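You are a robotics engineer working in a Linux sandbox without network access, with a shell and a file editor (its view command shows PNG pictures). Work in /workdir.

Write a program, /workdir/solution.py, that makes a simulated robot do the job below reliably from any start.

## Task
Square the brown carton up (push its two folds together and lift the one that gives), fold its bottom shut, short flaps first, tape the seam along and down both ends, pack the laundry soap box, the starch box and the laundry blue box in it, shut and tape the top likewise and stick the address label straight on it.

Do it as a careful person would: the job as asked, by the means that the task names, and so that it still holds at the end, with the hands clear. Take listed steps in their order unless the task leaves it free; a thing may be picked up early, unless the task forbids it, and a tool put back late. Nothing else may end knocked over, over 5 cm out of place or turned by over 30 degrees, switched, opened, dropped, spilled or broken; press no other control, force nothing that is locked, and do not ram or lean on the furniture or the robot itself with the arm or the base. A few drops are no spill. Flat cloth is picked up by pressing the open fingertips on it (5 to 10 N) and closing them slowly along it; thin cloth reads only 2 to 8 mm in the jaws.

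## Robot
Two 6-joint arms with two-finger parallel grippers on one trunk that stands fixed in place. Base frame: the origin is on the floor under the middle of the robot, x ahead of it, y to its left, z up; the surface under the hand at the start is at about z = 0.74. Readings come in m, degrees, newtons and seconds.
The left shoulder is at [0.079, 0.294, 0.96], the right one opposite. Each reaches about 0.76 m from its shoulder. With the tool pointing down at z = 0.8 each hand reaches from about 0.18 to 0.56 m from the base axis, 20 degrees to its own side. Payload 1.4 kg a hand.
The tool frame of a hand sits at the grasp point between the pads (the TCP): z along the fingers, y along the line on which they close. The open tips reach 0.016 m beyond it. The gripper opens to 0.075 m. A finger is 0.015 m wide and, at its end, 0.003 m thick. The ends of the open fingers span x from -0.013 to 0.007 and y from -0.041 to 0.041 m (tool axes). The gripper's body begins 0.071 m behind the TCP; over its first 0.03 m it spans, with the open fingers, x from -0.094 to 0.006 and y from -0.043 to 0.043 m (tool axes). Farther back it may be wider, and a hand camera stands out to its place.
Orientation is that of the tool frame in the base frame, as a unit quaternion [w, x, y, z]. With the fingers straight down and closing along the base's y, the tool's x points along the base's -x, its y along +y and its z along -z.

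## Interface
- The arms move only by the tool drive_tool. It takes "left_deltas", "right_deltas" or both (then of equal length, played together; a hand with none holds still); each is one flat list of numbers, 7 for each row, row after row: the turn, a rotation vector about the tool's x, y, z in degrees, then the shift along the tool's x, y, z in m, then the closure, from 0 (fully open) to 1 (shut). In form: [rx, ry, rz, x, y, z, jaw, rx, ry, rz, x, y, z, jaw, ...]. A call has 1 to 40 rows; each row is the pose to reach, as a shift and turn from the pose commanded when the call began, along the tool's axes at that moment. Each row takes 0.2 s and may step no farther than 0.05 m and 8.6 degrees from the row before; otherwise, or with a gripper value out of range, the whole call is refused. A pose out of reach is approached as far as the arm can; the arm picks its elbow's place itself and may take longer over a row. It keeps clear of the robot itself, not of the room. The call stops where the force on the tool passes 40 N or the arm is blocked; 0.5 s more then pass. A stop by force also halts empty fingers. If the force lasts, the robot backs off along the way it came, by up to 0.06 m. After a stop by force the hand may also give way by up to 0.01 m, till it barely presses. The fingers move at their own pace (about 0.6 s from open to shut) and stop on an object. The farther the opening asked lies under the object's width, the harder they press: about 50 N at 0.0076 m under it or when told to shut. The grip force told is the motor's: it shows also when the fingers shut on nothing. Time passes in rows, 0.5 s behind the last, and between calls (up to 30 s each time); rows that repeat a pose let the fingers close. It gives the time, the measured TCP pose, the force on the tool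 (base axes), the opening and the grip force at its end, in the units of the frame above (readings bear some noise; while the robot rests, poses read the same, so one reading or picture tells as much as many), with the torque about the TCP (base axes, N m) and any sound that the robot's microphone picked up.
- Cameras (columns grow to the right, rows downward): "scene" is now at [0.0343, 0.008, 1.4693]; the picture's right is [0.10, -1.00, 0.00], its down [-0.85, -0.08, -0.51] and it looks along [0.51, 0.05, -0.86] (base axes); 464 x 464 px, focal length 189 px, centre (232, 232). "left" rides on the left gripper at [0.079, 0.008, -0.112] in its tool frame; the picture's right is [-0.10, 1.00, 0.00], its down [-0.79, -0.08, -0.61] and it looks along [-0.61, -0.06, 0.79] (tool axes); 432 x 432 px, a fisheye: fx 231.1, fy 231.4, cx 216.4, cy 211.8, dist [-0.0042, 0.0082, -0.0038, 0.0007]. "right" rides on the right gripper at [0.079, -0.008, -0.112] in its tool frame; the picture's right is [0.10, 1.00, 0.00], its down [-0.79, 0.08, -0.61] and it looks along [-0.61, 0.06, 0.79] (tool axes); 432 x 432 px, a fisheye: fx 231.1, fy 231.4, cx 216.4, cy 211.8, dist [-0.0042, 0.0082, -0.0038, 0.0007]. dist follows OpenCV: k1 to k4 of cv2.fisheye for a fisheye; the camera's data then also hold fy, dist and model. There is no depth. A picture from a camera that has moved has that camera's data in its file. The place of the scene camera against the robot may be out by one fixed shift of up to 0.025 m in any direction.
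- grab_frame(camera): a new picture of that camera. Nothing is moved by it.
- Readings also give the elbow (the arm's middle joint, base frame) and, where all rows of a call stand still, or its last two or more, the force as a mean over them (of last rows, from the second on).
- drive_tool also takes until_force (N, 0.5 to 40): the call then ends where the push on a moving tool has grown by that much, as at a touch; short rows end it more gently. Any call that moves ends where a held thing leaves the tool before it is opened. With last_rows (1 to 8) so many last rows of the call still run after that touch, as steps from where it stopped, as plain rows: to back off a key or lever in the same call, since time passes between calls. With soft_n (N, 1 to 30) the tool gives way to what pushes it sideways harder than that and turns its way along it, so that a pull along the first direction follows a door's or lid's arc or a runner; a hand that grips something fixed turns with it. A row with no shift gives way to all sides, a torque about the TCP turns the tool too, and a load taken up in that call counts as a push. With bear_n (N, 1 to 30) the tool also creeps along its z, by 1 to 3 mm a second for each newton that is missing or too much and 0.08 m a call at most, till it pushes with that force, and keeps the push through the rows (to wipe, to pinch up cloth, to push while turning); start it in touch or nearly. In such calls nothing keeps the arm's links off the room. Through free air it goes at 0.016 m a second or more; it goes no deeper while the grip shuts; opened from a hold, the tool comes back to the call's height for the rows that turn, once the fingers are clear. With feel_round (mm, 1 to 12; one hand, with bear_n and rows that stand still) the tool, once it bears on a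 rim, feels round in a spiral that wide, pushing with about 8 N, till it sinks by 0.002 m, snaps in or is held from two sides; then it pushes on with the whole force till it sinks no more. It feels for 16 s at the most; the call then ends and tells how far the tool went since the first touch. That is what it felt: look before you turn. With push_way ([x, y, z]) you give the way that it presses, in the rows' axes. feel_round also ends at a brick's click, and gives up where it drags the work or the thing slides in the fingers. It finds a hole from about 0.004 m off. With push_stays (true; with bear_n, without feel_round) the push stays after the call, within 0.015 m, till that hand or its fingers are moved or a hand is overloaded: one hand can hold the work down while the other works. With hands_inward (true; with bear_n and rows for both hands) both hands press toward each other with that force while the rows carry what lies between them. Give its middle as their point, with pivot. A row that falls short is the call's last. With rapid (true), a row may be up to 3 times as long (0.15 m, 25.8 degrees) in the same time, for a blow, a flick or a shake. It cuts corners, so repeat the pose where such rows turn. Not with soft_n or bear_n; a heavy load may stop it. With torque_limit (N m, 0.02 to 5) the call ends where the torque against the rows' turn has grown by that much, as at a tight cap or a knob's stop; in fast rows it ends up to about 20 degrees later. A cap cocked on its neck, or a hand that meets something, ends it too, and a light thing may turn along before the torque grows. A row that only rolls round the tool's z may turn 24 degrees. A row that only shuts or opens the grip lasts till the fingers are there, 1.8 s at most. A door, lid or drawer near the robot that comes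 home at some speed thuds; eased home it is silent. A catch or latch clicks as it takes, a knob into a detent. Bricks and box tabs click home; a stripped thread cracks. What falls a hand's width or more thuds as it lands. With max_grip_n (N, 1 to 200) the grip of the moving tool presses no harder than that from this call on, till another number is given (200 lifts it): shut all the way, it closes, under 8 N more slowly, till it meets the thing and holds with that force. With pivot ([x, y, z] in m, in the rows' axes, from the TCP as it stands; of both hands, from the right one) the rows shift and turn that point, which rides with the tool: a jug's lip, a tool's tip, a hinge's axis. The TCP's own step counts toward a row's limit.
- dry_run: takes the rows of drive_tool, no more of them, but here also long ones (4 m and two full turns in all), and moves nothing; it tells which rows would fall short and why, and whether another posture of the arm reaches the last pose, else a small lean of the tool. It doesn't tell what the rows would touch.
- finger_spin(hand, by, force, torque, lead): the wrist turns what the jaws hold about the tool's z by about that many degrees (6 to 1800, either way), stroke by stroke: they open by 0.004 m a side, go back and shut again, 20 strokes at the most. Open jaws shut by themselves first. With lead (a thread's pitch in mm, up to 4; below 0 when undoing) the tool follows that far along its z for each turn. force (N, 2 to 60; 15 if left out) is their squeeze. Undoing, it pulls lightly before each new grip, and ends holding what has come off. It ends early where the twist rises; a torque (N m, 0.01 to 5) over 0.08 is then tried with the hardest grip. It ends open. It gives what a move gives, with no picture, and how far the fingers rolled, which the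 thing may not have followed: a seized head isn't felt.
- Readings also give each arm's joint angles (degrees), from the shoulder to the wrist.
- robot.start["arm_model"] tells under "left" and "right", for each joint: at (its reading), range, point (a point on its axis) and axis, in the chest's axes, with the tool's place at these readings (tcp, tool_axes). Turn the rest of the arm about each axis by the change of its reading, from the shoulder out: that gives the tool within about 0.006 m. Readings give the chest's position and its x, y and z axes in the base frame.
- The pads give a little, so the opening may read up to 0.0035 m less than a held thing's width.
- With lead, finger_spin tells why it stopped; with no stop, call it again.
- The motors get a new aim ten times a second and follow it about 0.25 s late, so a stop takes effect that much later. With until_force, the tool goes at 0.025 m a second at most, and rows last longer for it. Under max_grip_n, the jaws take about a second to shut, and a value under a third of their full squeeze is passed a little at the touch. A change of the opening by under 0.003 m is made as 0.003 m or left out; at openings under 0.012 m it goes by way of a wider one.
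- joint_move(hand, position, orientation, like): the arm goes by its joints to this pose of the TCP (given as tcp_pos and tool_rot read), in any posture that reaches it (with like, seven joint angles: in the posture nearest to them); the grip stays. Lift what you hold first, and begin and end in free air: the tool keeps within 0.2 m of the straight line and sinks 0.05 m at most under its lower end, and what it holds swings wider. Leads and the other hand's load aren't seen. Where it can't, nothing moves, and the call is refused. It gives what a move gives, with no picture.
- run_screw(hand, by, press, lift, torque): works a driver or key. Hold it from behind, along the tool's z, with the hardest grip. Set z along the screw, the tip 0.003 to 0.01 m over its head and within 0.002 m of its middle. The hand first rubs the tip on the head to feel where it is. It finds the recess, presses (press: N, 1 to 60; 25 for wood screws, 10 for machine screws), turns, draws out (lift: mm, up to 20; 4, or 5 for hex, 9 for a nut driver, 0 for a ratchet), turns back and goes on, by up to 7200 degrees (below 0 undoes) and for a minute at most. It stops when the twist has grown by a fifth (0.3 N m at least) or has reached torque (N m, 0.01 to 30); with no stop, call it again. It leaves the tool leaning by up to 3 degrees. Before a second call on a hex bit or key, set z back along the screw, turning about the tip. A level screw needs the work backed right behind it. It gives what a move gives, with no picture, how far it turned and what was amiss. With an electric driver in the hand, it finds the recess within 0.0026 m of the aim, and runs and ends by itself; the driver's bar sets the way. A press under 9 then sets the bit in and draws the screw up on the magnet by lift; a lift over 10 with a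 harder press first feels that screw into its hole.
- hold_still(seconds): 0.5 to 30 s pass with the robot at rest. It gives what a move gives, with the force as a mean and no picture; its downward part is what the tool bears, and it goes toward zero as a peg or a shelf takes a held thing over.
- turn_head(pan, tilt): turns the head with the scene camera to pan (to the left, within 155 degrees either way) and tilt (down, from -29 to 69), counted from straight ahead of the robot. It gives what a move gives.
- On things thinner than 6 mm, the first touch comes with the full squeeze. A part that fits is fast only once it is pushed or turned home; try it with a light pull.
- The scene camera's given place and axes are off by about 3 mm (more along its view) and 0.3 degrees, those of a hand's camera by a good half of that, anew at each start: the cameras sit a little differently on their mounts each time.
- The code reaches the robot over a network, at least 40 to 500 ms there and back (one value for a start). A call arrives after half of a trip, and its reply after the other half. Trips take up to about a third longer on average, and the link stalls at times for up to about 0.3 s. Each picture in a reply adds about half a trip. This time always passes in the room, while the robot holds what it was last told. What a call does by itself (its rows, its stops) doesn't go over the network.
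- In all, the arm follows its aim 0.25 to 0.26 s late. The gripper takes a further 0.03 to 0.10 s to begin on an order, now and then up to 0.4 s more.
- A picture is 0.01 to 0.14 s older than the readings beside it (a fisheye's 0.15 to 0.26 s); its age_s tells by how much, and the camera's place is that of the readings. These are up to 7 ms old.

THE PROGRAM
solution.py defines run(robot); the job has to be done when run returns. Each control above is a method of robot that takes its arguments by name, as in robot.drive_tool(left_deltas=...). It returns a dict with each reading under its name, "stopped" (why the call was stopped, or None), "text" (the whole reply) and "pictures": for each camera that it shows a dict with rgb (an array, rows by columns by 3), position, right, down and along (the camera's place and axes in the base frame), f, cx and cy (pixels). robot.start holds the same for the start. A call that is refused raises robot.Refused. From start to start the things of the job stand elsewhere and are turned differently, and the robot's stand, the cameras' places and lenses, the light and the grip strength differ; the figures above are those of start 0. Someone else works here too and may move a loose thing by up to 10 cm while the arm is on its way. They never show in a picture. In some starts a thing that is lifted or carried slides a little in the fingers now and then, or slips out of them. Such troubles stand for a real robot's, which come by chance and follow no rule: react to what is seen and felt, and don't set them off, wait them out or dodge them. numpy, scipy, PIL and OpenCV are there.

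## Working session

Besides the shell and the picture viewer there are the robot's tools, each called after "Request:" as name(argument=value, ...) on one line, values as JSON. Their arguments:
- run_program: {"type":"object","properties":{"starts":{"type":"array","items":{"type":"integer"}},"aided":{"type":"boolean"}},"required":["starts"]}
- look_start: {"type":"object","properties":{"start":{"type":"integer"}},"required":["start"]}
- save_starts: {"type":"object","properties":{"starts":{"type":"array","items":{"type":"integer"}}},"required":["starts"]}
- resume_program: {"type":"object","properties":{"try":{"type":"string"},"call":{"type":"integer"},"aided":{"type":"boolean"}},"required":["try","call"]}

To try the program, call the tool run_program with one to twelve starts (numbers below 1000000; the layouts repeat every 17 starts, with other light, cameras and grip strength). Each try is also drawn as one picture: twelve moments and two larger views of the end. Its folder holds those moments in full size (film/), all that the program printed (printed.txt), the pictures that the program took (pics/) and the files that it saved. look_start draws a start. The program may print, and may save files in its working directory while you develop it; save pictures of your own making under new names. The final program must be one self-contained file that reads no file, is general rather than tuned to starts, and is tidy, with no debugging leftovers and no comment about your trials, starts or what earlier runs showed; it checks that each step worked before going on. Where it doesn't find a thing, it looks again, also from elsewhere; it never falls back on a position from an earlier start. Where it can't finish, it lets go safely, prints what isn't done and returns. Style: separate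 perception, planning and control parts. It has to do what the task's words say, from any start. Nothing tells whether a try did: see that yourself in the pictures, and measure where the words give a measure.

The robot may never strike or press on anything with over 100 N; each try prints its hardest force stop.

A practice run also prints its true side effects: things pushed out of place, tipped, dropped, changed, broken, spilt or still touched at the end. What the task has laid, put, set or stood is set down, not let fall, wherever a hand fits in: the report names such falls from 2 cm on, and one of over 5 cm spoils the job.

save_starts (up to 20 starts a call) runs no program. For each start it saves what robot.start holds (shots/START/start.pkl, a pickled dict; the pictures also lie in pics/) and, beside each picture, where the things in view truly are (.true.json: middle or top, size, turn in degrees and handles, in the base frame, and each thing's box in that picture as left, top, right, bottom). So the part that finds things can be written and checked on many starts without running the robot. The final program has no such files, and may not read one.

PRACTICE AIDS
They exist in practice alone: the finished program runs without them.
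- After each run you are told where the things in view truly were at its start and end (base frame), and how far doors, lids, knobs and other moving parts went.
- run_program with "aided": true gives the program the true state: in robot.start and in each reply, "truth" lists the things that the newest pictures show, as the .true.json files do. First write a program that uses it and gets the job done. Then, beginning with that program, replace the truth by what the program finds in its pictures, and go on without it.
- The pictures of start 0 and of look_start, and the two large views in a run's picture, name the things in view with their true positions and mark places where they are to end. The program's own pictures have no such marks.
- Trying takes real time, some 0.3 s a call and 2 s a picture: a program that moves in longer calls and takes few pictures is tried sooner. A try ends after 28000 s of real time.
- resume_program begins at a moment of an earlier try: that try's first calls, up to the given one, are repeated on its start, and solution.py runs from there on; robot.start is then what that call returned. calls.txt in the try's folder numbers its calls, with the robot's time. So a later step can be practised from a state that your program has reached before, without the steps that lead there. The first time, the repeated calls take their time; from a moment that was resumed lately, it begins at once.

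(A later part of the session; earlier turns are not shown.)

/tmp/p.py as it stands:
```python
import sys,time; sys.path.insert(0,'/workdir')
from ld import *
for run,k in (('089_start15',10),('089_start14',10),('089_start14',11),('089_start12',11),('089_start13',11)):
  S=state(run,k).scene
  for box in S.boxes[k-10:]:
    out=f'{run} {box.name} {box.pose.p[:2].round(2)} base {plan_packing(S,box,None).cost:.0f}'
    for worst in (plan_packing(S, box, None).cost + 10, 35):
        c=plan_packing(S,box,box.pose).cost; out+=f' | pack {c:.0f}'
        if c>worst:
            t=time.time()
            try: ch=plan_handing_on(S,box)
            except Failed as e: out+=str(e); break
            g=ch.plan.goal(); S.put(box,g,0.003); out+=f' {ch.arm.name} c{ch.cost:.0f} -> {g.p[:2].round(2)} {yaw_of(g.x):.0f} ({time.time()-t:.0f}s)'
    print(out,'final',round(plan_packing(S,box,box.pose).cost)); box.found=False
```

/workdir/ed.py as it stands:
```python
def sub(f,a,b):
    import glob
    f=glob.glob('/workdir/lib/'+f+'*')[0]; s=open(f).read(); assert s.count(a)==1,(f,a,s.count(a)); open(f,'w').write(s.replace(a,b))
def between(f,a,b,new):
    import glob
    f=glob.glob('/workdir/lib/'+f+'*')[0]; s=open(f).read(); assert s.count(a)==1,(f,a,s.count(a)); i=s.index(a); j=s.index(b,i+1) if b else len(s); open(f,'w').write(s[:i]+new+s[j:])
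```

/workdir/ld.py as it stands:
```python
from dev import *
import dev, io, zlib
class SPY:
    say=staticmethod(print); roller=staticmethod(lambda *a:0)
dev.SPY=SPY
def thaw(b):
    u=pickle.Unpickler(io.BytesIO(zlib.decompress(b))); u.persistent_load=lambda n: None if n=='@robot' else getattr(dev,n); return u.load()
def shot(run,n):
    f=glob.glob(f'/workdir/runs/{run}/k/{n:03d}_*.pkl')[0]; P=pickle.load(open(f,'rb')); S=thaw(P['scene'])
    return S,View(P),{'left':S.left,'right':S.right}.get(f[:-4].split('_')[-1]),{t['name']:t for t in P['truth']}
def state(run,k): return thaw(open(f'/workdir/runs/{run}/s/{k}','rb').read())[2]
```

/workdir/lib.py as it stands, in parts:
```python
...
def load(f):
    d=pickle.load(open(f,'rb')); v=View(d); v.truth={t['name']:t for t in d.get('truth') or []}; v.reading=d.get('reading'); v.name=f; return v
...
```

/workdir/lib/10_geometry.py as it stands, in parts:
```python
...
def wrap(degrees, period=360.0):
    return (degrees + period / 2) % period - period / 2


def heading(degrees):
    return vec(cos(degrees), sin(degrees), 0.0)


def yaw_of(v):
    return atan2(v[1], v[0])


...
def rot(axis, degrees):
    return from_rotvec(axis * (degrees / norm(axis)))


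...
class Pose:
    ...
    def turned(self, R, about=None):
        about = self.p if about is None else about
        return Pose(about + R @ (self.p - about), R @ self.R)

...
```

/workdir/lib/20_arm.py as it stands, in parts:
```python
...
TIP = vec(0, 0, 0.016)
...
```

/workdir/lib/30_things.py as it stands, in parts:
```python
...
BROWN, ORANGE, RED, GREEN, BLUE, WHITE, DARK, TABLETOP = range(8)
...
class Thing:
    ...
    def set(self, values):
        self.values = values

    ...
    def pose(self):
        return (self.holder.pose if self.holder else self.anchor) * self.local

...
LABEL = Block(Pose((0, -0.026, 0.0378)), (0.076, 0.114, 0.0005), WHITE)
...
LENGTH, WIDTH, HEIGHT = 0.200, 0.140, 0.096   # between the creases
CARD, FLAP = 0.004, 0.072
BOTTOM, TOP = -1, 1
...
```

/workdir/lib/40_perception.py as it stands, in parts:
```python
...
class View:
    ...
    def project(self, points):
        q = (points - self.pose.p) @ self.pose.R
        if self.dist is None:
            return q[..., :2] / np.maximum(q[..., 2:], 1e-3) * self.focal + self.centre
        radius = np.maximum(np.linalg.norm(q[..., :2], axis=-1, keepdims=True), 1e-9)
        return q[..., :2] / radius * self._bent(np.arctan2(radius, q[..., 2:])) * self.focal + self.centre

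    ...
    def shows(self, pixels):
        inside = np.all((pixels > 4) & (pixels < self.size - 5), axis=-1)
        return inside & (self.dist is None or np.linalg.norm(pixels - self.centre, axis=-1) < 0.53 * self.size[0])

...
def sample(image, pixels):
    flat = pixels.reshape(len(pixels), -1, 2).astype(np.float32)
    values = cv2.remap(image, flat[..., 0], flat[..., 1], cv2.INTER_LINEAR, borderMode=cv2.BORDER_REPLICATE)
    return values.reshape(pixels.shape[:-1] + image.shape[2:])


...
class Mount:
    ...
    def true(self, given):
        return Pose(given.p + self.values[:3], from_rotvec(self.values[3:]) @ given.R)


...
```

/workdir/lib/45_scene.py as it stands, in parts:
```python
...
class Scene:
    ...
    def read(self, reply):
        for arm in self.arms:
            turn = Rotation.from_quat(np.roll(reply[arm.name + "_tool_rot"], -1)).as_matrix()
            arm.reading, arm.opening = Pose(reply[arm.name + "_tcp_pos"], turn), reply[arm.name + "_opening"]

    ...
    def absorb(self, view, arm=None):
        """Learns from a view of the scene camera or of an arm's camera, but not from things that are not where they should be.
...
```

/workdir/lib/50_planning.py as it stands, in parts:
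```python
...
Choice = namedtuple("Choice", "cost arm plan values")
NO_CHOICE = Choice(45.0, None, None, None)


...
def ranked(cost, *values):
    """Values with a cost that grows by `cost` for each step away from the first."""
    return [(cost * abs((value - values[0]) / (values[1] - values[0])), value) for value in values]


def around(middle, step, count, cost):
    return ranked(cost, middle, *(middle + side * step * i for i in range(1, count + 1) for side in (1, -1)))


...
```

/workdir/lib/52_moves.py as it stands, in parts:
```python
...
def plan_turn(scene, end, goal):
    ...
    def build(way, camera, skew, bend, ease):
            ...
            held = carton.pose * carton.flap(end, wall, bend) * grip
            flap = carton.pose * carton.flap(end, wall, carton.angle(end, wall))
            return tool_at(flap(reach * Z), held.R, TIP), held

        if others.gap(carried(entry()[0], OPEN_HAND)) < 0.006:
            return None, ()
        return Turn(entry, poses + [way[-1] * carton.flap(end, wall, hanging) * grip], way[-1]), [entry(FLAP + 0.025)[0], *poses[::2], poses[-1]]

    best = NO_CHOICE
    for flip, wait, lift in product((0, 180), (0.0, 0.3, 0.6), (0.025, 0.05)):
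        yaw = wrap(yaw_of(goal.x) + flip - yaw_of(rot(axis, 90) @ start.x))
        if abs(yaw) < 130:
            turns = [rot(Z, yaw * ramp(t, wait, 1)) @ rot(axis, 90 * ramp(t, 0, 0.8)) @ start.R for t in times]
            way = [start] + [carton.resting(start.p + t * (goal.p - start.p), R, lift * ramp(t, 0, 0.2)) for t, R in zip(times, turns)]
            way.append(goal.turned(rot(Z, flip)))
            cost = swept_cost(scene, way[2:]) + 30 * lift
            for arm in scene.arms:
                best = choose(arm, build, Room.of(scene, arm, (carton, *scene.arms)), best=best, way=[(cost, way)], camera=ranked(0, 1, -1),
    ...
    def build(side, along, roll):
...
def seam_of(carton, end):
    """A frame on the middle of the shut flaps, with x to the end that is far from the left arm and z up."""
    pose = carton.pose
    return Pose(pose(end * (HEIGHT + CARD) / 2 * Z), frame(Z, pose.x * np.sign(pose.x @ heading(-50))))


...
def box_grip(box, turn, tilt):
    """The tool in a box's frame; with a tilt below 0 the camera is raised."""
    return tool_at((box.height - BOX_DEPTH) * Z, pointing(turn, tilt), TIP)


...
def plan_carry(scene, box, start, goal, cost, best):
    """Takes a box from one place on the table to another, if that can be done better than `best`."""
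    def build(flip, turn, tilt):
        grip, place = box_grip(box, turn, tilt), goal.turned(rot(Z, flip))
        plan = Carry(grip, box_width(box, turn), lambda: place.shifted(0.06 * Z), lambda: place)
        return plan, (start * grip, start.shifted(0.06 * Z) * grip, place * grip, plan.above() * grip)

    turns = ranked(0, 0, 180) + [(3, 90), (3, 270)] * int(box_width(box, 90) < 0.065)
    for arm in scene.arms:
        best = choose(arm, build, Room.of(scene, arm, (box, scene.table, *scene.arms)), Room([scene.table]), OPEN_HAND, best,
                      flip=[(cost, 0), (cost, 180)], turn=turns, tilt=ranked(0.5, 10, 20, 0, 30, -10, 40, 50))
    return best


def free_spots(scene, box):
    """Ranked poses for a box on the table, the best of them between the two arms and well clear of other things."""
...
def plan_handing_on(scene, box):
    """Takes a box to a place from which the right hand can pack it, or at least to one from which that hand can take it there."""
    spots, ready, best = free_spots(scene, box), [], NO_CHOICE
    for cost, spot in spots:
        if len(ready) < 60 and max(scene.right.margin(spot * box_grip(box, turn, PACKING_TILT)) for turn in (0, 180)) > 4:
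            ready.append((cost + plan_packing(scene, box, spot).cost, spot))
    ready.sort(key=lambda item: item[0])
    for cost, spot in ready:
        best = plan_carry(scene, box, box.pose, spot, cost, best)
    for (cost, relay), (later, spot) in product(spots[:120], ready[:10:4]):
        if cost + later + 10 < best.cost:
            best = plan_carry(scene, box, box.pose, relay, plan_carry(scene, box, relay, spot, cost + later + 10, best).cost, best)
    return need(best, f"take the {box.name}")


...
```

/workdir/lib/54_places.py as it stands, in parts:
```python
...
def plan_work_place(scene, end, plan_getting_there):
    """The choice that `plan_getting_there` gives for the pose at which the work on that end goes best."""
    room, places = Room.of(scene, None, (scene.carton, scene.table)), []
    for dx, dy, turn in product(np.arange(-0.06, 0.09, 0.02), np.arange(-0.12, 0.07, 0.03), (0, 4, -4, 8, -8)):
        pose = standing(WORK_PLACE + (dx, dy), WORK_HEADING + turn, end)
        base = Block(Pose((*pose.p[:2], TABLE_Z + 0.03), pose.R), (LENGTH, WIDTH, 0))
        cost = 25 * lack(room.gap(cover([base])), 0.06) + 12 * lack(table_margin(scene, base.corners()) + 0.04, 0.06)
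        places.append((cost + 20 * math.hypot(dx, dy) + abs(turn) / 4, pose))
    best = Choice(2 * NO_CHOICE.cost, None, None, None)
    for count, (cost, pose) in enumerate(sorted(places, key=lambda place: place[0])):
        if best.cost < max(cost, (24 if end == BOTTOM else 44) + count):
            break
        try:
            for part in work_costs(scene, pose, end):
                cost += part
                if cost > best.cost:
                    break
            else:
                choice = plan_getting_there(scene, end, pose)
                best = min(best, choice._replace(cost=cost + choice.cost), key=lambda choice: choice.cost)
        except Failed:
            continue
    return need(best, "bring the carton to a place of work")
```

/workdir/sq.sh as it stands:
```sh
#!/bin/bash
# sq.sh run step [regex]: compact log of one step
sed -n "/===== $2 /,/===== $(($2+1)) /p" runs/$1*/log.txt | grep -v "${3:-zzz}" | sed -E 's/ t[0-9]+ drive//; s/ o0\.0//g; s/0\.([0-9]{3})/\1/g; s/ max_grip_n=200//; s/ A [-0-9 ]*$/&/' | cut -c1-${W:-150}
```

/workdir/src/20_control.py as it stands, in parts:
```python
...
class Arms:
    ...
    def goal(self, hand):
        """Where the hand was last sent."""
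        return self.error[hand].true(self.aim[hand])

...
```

```bash
cd /workdir && cat > e_.py <<'E'
from ed import *
sub('52','''    def build(flip, turn, tilt):
        grip, place = box_grip(box, turn, tilt), goal.turned(rot(Z, flip))''','''    def build(flip, turn, tilt, lean):
        grip, place = box_grip(box, turn, tilt), goal.turned(rot(Z, flip))
        grip = grip.turned(rot(heading(turn), lean), grip(TIP))''')
sub('52','''tilt=ranked(0.5, 10, 20, 0, 30, -10, 40, 50))
    return best''','''tilt=ranked(0.5, 10, 20, 0, 30, -10, 40, 50), lean=around(0, 12, 1, 12))
    return best''')
sub('52','''    best = NO_CHOICE
    for cost, spot in [item''','''    best = POOR_CHOICE
    for cost, spot in [item''')
sub('52','free_spots(scene, box), [], NO_CHOICE','free_spots(scene, box), [], POOR_CHOICE')
sub('50','NO_CHOICE = Choice(45.0, None, None, None)\n','NO_CHOICE, POOR_CHOICE = Choice(45.0, None, None, None), Choice(90.0, None, None, None)\n')
sub('54','best = Choice(2 * NO_CHOICE.cost, None, None, None)','best = POOR_CHOICE')
E
python3 e_.py; sed -i "s/(('089_start15',10),('089_start14',10),('089_start14',11),('089_start12',11),('089_start13',11))/(('089_start14',11),)/" /tmp/p.py; OMP_NUM_THREADS=1 python3 /tmp/p.py; grep -n "look" runs/089_start14/log.txt | tail -14 | cut -c1-60; cat mont.py
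```

```text
089_start14 starch box [0.41 0.02] base 1 | pack 45 left c35 -> [0.33 0.03] -40 (42s) | pack 1 final 1
089_start14 laundry blue box [0.33 0.25] base 23 | pack 45 left c24 -> [0.33 0.06] -40 (5s) | pack 23 final 23
638:500 look right gun 132/0.74 [7 -11 -0] A 89 90 90 90 90 
639:501 look scene carton 43/0.93 [11 -5 -0] A 89 90 90 90 9
643:504 look left carton 138/0.74 [11 -5 0] A 89 90 90 90 90
647:507 look right carton 114/0.85 [11 -5 0] A 89 90 90 90 9
652:510 look left carton 15/0.92 [11 -5 0] feeder 165/0.81 [
654:512 look left carton 14/0.93 [11 -5 0] feeder 177/0.89 [
660:518 look left carton 47/0.85 [11 -5 0] A 89 90 90 90 90 
662:520 look left carton 172/0.85 [10 -4 -0] A 89 90 90 90 9
673:530 look right carton 97/0.81 [11 -4 -0] A 89 90 90 90 9
677:532 look right gun 129/0.72 [11 -4 -0] carton 61/0.72 [1
679:534 look right gun 96/0.60 [11 -3 -0] carton 56/0.77 [11
684:539 look right gun 71/0.75 [12 -3 1] carton 56/0.72 [11 
686:541 look right gun 76/0.79 [11 -4 1] carton 33/0.80 [11 
692:547 look right gun 133/0.78 [9 -5 0] carton 38/0.78 [11 
#!/usr/bin/env python3
"""mont.py run name... : montage of k/NAME.jpg"""
import sys,glob,cv2,numpy as np,os
ims=[]; run=None
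for a in sys.argv[1:]:
    if '_start' in a: run=glob.glob(f'/workdir/runs/{a}')[0]; continue
    n,*crop=a.split(':'); f=glob.glob(f'{run}/film/{n[1:]}*')[0] if n[0]=='f' else f'{run}/k/{int(n):03d}.jpg' if n.isdigit() else f'{run}/k/{n}.jpg'
    im=cv2.imread(f)
    if crop: x,y,w=map(float,crop[0].split(',')); H,W=im.shape[:2]; im=im[int(y*H):int(y*H+w*H),int(x*W):int(x*W+w*H)]
    S=int(os.environ.get('S',480)); im=cv2.resize(im,(S*im.shape[1]//im.shape[0],S),interpolation=cv2.INTER_AREA if im.shape[0]>S else cv2.INTER_CUBIC); cv2.putText(im,n,(4,16),0,0.55,(0,0,255),2); ims.append(im)
c=int(os.environ.get('C',3 if len(ims)!=4 else 2)); W=max(i.shape[1] for i in ims); ims=[np.pad(i,((0,0),(0,W-i.shape[1]),(0,0))) for i in ims]
while len(ims)>c and len(ims)%c: ims.append(ims[0]*0)
cv2.imwrite('/workdir/v/m.png',np.vstack([np.hstack(ims[i:i+c]) for i in range(0,len(ims),c)]))
```

```bash
cd /workdir && S=400 C=4 ./mont.py 089_start14 512 518 520 530 504 507 089_start12 505 516
```

```text
(no output)
```

View /workdir/v/m.png

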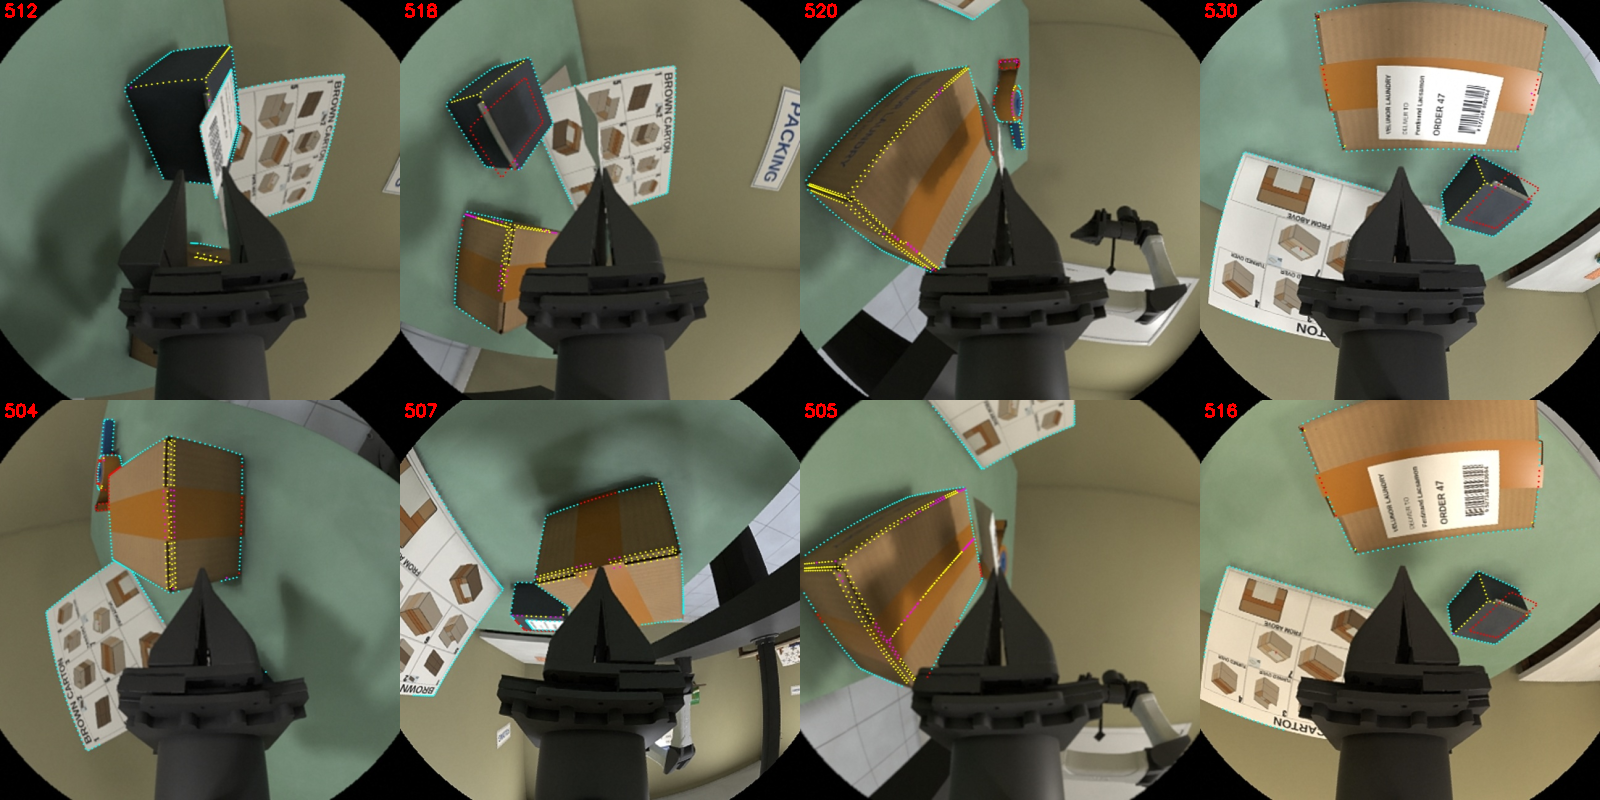

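```bash
cd /workdir && python3 - <<'E'
import pickle,glob,cv2,numpy as np,json
ims=[]
for f in ('runs/089_start14/k/512_left.pkl','runs/089_start14/k/518_left.pkl','runs/089_start14/k/530_right.pkl'):
    P=pickle.load(open(f,'rb')); im=np.asarray(P['rgb'])[...,::-1]
    c={'512':(230,60,170),'518':(140,55,175),'530':(0,160,190)}[f.split('/')[-1][:3]]
    im=im[c[1]:c[1]+c[2],c[0]:c[0]+c[2]]; im=cv2.resize(im,(540,540),interpolation=cv2.INTER_CUBIC); ims.append(np.rot90(im,{'512':1,'518':1,'530':2}[f.split('/')[-1][:3]]))
cv2.imwrite('v/m.png',np.hstack(ims))
names=set()
for f in glob.glob('shots/*/pics/*.true.json')+glob.glob('start0/pics/*.true.json'):
    d=json.load(open(f)); 
    for t in (d if isinstance(d,list) else d.get('things',[])): names.add(t['name'])
print(names)
E
```

```text
{'brown carton back bottom flap', 'brown carton front top flap', 'laundry blue box', 'leaflet', 'brown carton right bottom flap', 'brown carton left top flap', 'starch box', 'brown carton back wall', 'address label', 'blue tape gun', 'laundry soap box', 'brown carton back top flap', 'brown carton left bottom flap', 'brown carton left wall', 'brown carton front bottom flap', 'brown carton inside', 'brown carton', 'label feeder'}
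```

View /workdir/v/m.png

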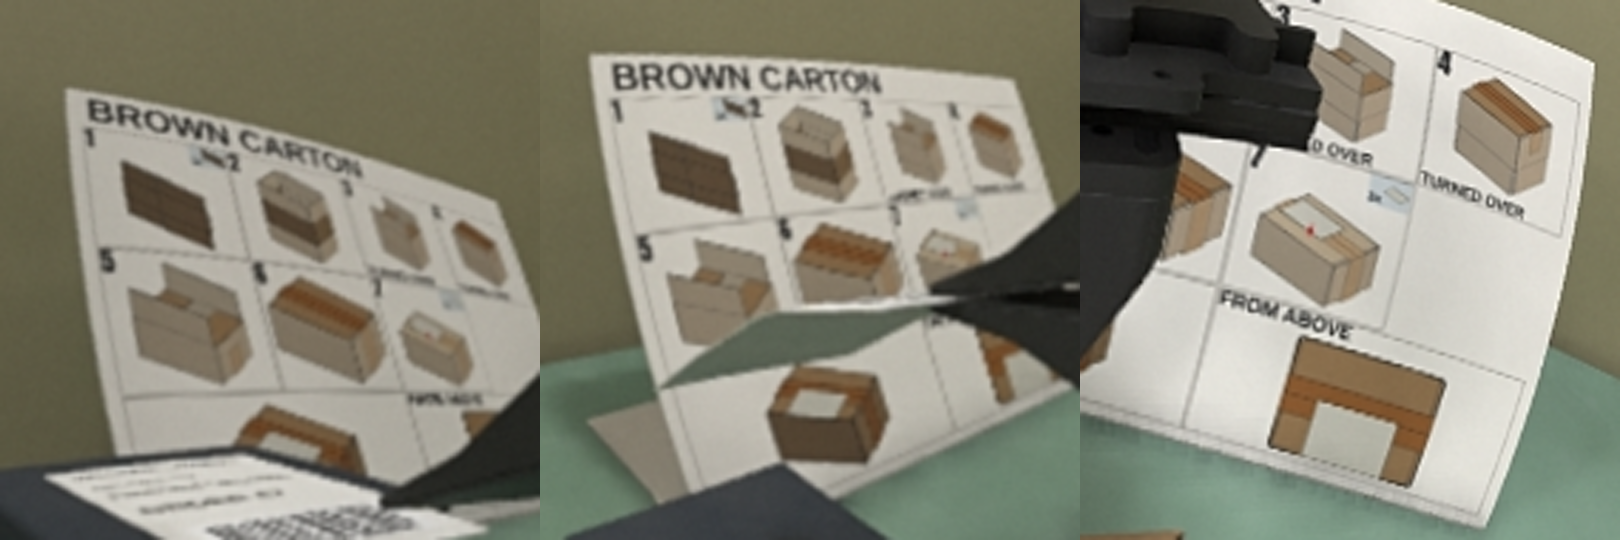

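```bash
cd /workdir && cat > /tmp/l.py <<'E'
import sys,time; sys.path.insert(0,'/workdir')
from ld import *
for run in ('089_start12','089_start13','089_start14'):
    log=open(f'runs/{run}/log.txt').read(); part=log[log.index('===== 17'):log.index('===== 18')]
    print([l for l in part.split('\n') if 'plan_' in l])
    for n in [int(l.split()[0]) for l in part.split('\n') if ' look ' in l]:
        S,v,arm,T=shot(run,n); S.absorb(v,arm); L=T.get('address label'); C=T.get('brown carton'); F=T.get('label feeder')
        print(run,n,arm.name,'label',L and (L['centre'],L['yaw'],L.get('tilt')),'carton',C and C['yaw'],round(yaw_of(S.carton.pose.x),1),round(S.carton.square,1),'feeder',F and F['yaw'],round(yaw_of(S.feeder.pose.x),1),'tool',round(yaw_of(S.left.pose.z),1),round(yaw_of(S.left.pose.x),1))
E
OMP_NUM_THREADS=1 python3 /tmp/l.py; W=170 ./sq.sh 089_start14 17
```

```text
['493 # plan_label left c0.2 yaw=0 tilt=14 camera=-1 (0s)', '508 # plan_touch right c0.0 azimuth=17.9 tilt=10 roll=0 (0s)']
089_start12 495 left label ([0.58, 0.06, 0.815], -90.0, 0) carton None 125.8 89.8 feeder -90.0 -90.0 tool 0.9 90.7
089_start12 498 left label ([0.58, 0.06, 0.815], -90.0, 0) carton -54.0 125.8 89.8 feeder -90.0 -90.0 tool 0.3 90.3
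089_start12 503 left label ([0.541, 0.061, 0.927], -90.0, 29) carton -54.0 125.7 89.8 feeder -90.0 -90.0 tool 0.3 90.2
089_start12 505 left label ([0.439, -0.154, 0.895], -144.0, 30) carton -54.0 126.0 89.5 feeder -90.0 -90.0 tool -53.4 36.3
089_start12 516 right label ([0.437, -0.164, 0.84], -145.0, 0) carton -54.0 125.9 89.4 feeder -90.0 -89.9 tool -74.7 -120.8
['498 # plan_label left c2.0 yaw=0 tilt=19 camera=-1 (0s)', '513 # plan_touch right c0.0 azimuth=23.5 tilt=10 roll=0 (0s)']
089_start13 500 left label ([0.566, 0.174, 0.815], -89.0, 0) carton -54.0 126.0 88.3 feeder -89.0 -89.4 tool 0.9 90.7
089_start13 503 left label ([0.566, 0.174, 0.815], -89.0, 0) carton -54.0 126.0 88.3 feeder -89.0 -89.3 tool 0.6 90.6
089_start13 507 left label ([0.528, 0.174, 0.926], -90.0, 33) carton -54.0 126.0 88.1 feeder -89.0 -89.4 tool 0.4 90.5
089_start13 509 left label ([0.437, -0.139, 0.892], -144.0, 34) carton -54.0 125.9 87.9 feeder -89.0 -89.4 tool -53.8 36.2
089_start13 521 right label ([0.439, -0.139, 0.84], -145.0, 0) carton -54.0 125.9 87.9 feeder -89.0 -89.4 tool -7.1 -120.5
['508 # plan_label left c3.7 yaw=-15 tilt=19 camera=-1 (0s)', '522 # plan_touch right c0.0 azimuth=23.8 tilt=10 roll=0 (0s)']
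089_start14 510 left label ([0.505, 0.065, 0.815], -85.0, 0) carton -59.0 120.5 88.9 feeder -85.0 -84.4 tool -9.8 79.6
089_start14 512 left label ([0.505, 0.065, 0.815], -85.0, 0) carton -59.0 120.4 88.8 feeder -85.0 -84.6 tool -9.3 80.5
089_start14 518 left label ([0.465, 0.06, 0.932], -87.0, 33) carton -59.0 120.4 88.9 feeder -85.0 -84.6 tool -9.6 80.6
089_start14 520 left label ([0.427, -0.126, 0.893], -152.0, 34) carton -59.0 120.6 88.8 feeder -85.0 -84.6 tool -74.3 15.7
089_start14 530 right label ([0.424, -0.13, 0.84], -153.0, 0) carton -59.0 120.4 88.9 feeder -85.0 -84.8 tool 40.1 -119.7
508 # ===== 17 stick the label on real 1801
508 # plan_label left c3.7 yaw=-15 tilt=19 camera=-1 (0s)
509 L24 L[405 072 816 F -0 1 1 o26.6] 
510 look left carton 15/0.92 [11 -5 0] feeder 165/0.81 [12 -5 1] A 89 90 90 90 90 90 90 90 90
511 L3 L[419 063 824 F -1 0 -1 o26.6] 
512 look left carton 14/0.93 [11 -5 0] feeder 177/0.89 [12 -4 1] A 89 90 90 90 90 90 90 90 90
513 L5 L[442 069 826 F -0 0 -2 o26.6] 
514 L2 L[444 067 827 F -0 1 1 o26.6] 
515 L2 L[443 068 824 F -0 -1 2 o26.6] 
516 L1 L[444 067 832 F -2 0 2 o0.3] 
517 L32 L[410 062 966 F 1 -0 -2 o0.3] 
518 look left carton 47/0.85 [11 -5 0] A 89 90 90 90 90 90 90 90 90
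519 L10 L[406 -079 933 F -2 1 1 o0.3] 
520 look left carton 172/0.85 [10 -4 -0] A 89 90 90 90 90 90 90 90 90
521 L2 L[404 -081 924 F -1 1 2 o0.3] 
522 L15 L[400 -076 862 F -2 3 3 o0.3] @466 -106 790 y-60 t90
522 # plan_touch right c0.0 azimuth=23.8 tilt=10 roll=0 (0s)
523 R14 R[434 -149 888 F 0 -0 0] @465 -106 790 y-59 t90
524 R7 R[432 -148 856 F 1 0 15] 
525 L4 L[399 -077 864 F 1 -0 -2 o14.0] 
526 L12 L[376 -033 904 F 2 -1 -2 o14.0] 
527 L29 L[111 541 997 F -0 -2 -1 o14.0] 
528 R40 R[459 -149 871 F 0 -0 -1] 
529 R5 R[460 -148 929 F -3 -1 -0] 
530 look right carton 97/0.81 [11 -4 -0] A 89 90 90 90 90 90 90 90 90
530 # ===== 18 put the tape gun back real 1910
```

```bash
cd /workdir && cat >> lib/40_perception.py <<'E'


def taped_share(view, seam, side):
    """How much of the upper part of an end wall, in line with the seam, is yellower than the card beside it."""
    def tints(across):
        points = seam(np.array(list(product((side * (LENGTH / 2 + CARD),), across, np.linspace(-0.03, -0.009, 8)))))
        colours = sample(view.rgb, view.project(points)) + 6
        return np.log(colours[:, 0] / colours[:, 2])

    return float(np.mean(tints(np.linspace(-0.008, 0.008, 5)) > np.median(tints((-0.058, -0.048, 0.048, 0.058))) + 0.15))


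def white_patch(view, plane, size):
    """The area of the largest white patch on an oblong in the x, y plane of a frame, and by how much it is askew there."""
    step = 0.001
    grid = np.moveaxis(np.mgrid[-size[0] / 2:size[0] / 2:step, -size[1] / 2:size[1] / 2:step, :1], 0, -1)[:, :, 0]
    pixels = view.project(plane(grid))
    white = (sample(view.shares[WHITE], pixels) > 0.5) & view.shows(pixels)
    patches, count = ndimage.label(ndimage.binary_opening(ndimage.binary_fill_holes(ndimage.binary_closing(white, iterations=2)), iterations=2))
    if count == 0:
        return 0.0, 0.0
    cells = np.argwhere(patches == 1 + np.argmax(np.bincount(patches.ravel())[1:]))
    return len(cells) * step ** 2, wrap(cv2.minAreaRect(np.float32(cells))[2], 90)
E
grep -n "def wrap" -A3 lib/10_geometry.py; grep -n "def __call__" -A3 lib/10_geometry.py; cat > /tmp/l.py <<'E'
import sys,time; sys.path.insert(0,'/workdir')
from ld import *
for d in sorted(glob.glob('runs/08[5-9]*')):
    run=d[5:]; log=open(f'{d}/log.txt').read(); out=run
    for k,end in ((7,BOTTOM),(16,TOP)):
        if f'===== {k+1} ' not in log or f'===== {k} ' not in log: continue
        part=log[log.index(f'===== {k} '):log.index(f'===== {k+1} ')]
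        for n in [int(l.split()[0]) for l in part.split('\n') if ' look ' in l][-2:]:
            S,v,arm,T=shot(run,n); S.absorb(v,arm)
            if arm is None: continue
            seam=seam_of(S.carton,end)
            t=lambda ys,z:np.log(np.divide(*(sample(v.rgb,v.project(seam(np.array([(-arm.side*0.104,y,z) for y in ys]))))+6)[:,::2].T)).mean()
            out+=f' | {n} {taped_share(v,seam,-arm.side):.2f} '+' '.join(f'{100*(t((-.005,0,.005),z)-t((-.05,.05),z)):.0f}' for z in (-.01,-.02,-.03,-.04,-.05,-.06))
    if '===== 18' in log:
        part=log[log.index('===== 17'):log.index('===== 18')]
        for n in [int(l.split()[0]) for l in part.split('\n') if ' look ' in l]:
            S,v,arm,T=shot(run,n); S.absorb(v,arm)
            out+=f'\n   {n} feeder {np.round(np.multiply(white_patch(v,S.feeder.pose*LABEL.pose,LABEL.size),(1e4,1)))} top {np.round(np.multiply(white_patch(v,seam_of(S.carton,TOP),(LENGTH,WIDTH)),(1e4,1)),1)}'
    print(out)
E
OMP_NUM_THREADS=1 python3 /tmp/l.py
```

```text
55:def wrap(degrees, period=360.0):
56-    return (degrees + period / 2) % period - period / 2
57-
58-
97:    def __call__(self, points):
98-        return points @ self.R.T + self.p
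99-
100-    x = property(lambda self: self.R[:, 0])
085_start0
085_start1
085_start4
085_start5 | 200 1.00 51 51 56 54 52 9 | 203 0.95 40 38 62 66 67 59 | 487 1.00 92 93 97 78 24 -27 | 490 1.00 46 39 45 42 69 67
   494 feeder [79.  0.] top [0. 0.]
   498 feeder [79.  0.] top [0. 0.]
   505 feeder [79.  0.] top [0. 0.]
   507 feeder [0. 0.] top [0. 0.]
   519 feeder [79.  0.] top [0. 0.]
086_start0
086_start1
086_start4 | 233 1.00 49 47 47 46 45 38 | 236 0.88 21 27 21 31 24 16
086_start5 | 363 1.00 49 50 67 48 53 2 | 366 1.00 37 32 35 40 48 41
087_start0
088_start0
089_start12 | 199 1.00 46 46 47 43 41 16 | 202 1.00 26 50 58 57 60 55 | 489 1.00 52 69 53 55 52 55 | 492 1.00 41 39 45 51 66 65
   495 feeder [79.  0.] top [0. 0.]
   498 feeder [76.  0.] top [0. 0.]
   503 feeder [0. 0.] top [0. 0.]
   505 feeder [0. 0.] top [0. 0.]
   516 feeder [0. 0.] top [87.9 -1.1]
089_start13 | 203 1.00 46 46 49 49 48 5 | 206 1.00 32 33 27 28 34 18 | 494 1.00 50 44 52 56 59 54 | 497 1.00 43 32 72 68 70 78
   500 feeder [75.  0.] top [0. 0.]
   503 feeder [76.  0.] top [0. 0.]
   507 feeder [0. 0.] top [0. 0.]
   509 feeder [0. 0.] top [0. 0.]
   521 feeder [0. 0.] top [88. -1.]
089_start14 | 202 1.00 54 52 53 53 53 26 | 205 1.00 25 24 23 26 26 24 | 504 1.00 60 57 58 56 54 52 | 507 1.00 58 58 57 65 75 71
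   510 feeder [76.  0.] top [0. 0.]
   512 feeder [78.  0.] top [0. 0.]
   518 feeder [0. 0.] top [0. 0.]
   520 feeder [0. 0.] top [0. 0.]
   530 feeder [0. 0.] top [87.5 -2.9]
089_start15 | 223 1.00 45 48 43 46 47 49 | 226 1.00 26 29 24 33 28 2
```

```bash
cd /workdir && grep -n -E "MISHAP" runs/086_start1/log.txt | cut -c1-150; sed -n '/^14[0-9] /p' runs/086_start1/log.txt | cut -c1-170; python3 - <<'E'
import pickle,glob,cv2,numpy as np,json
ims=[]
for f in sorted(glob.glob('runs/086_start1/k/1[4-6]*.pkl')):
    P=pickle.load(open(f,'rb')); t=[t for t in P['truth'] if 'gun' in t['name']]
    print(f[-14:],t and {k:t[0][k] for k in t[0] if k in('centre','yaw','tilt','handles','box')})
E
S=500 ./mont.py 086_start1 149:0.5,0.3,0.35 159 089_start14 532; sed -n 111,316p lib/40_perception.py | grep -n "^def \|^class " ; sed -n '/^def search/,/^def taped/p' lib/40_perception.py
```

```text
53:42 # MISHAP a move was stopped in row 10 (left hand): the force on the tool passed its limit at 40 N (the readings are from after the stop); the co
165:138 # MISHAP a move was stopped in row 4 (right hand): the held thing left the tool; the commanded pose is now the measured one
193:159 # MISHAP can't make out how the tape gun lies
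223:182 # MISHAP can't find the tape gun
253:205 # MISHAP can't find the tape gun
283:228 # MISHAP can't find the tape gun
140 t342 drive L1 max_grip_n=200 L[0.412 -0.183 0.932 F 1 -2 6 o44.7] B90,80,89,82
141 t348 drive L10 until_force=20 L[0.402 -0.162 1.039 F 1 -2 -1 o44.7] B89,51,89,53 @0.500 -0.186 0.859 y118 t90
142 t354 drive L23 L[0.153 0.468 0.805 F 0 0 1 o44.7] 
142 # resync left [ -2.3 -23.2 -27.8  36.4  18.5   0.8]
143 t357 drive R12 R[0.105 -0.508 1.001 F 2 -2 0 o0.0] 
144 look scene carton 62/0.83 [13 -1 1] A 87 90 90 90 90 0 0 0 0
145 t360 drive L6 L[0.089 0.503 1.002 F -0 0 -1 o44.7] 
145 # resync left [ 2.2  1.7 -4.4  4.   3.2  2.9]
146 t362 turn_ pan=-10 tilt=50 
147 look scene carton 62/0.82 [13 -1 1] A 87 90 90 90 90 0 0 0 0
148 t364 turn_ pan=-40 tilt=52 
149 look scene carton 63/0.80 [12 -3 1] A 87 90 90 90 90 0 0 0 0
/144_scene.pkl []
/147_scene.pkl []
/149_scene.pkl []
/151_scene.pkl []
/153_scene.pkl []
k/156_left.pkl []
/159_right.pkl {'centre': [0.564, -0.713, 0.767], 'yaw': 37.0, 'tilt': 176, 'handles': [[0.479, -0.755, 0.761]]}
/162_scene.pkl []
/164_scene.pkl []
/166_scene.pkl []
/168_scene.pkl []
44:def match_edges(outline, where, quality, slopes, start, tries):
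67:class Mount:
82:class Belief:
162:def find_table(view):
174:def paint(view, blocks):
182:def search(view, thing, colour, table, covered):
def search(view, thing, colour, table, covered):
    """The score and the pose on the table at which the thing, as it lies, fits the view best outside of the pixels `covered`."""
    pixels = np.moveaxis(np.mgrid[:view.rgb.shape[0], :view.rgb.shape[1]][::-1], 0, -1)
    level = np.mean([block.pose.p[2] for block in thing.blocks()])
    on_table = np.all(np.abs(table.pose.inv()(view.on_level(pixels, level))[..., :2]) < table.size[:2] / 2 + 0.03, axis=-1)
    labels, count = ndimage.label(cv2.morphologyEx(np.uint8((view.shares[colour] > 0.5) & on_table & ~covered), cv2.MORPH_CLOSE, np.ones((5, 5))))
    sizes = np.bincount(labels.ravel())[1:]
    evidence = np.pad((view.shares - 0.3 * (1 + view.shares[TABLETOP])) * ~covered, ((0, 0), (20, 20), (20, 20))).astype(np.float32)
    best, best_score, start = None, 0.0, thing.pose
    key = start.inv()(np.mean([block.pose.p for block in thing.blocks() if block.colour == colour], axis=0))
    for blob in np.argsort(-sizes)[:3]:
        seed = view.on_level(pixels[labels == blob + 1].mean(axis=0), start(key)[2])
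        for yaw in np.arange(-thing.symmetry / 2, thing.symmetry / 2, 10):
            pose = tool_at(seed, rot(Z, yaw) @ start.R, key)
            canvas = paint(view, thing.blocks(pose))
            left, top, width, height = cv2.boundingRect(np.uint8(canvas >= 0))
            patch = canvas[top:top + height, left:left + width]
            if width == 0:
                continue
            fit = sum(cv2.matchTemplate(evidence[c, top:top + height + 40, left:left + width + 40], np.float32(patch == c), cv2.TM_CCORR)
                      for c in np.unique(patch[patch >= 0]))
            _, score, _, shift = cv2.minMaxLoc(fit)
            if score > max(best_score, 0.04 * np.sum(patch >= 0)):
                best, best_score = tool_at(view.on_level(view.project(seed) + shift - 20, seed[2]), pose.R, key), score
    return best_score, best


def taped_share(view, seam, side):
```

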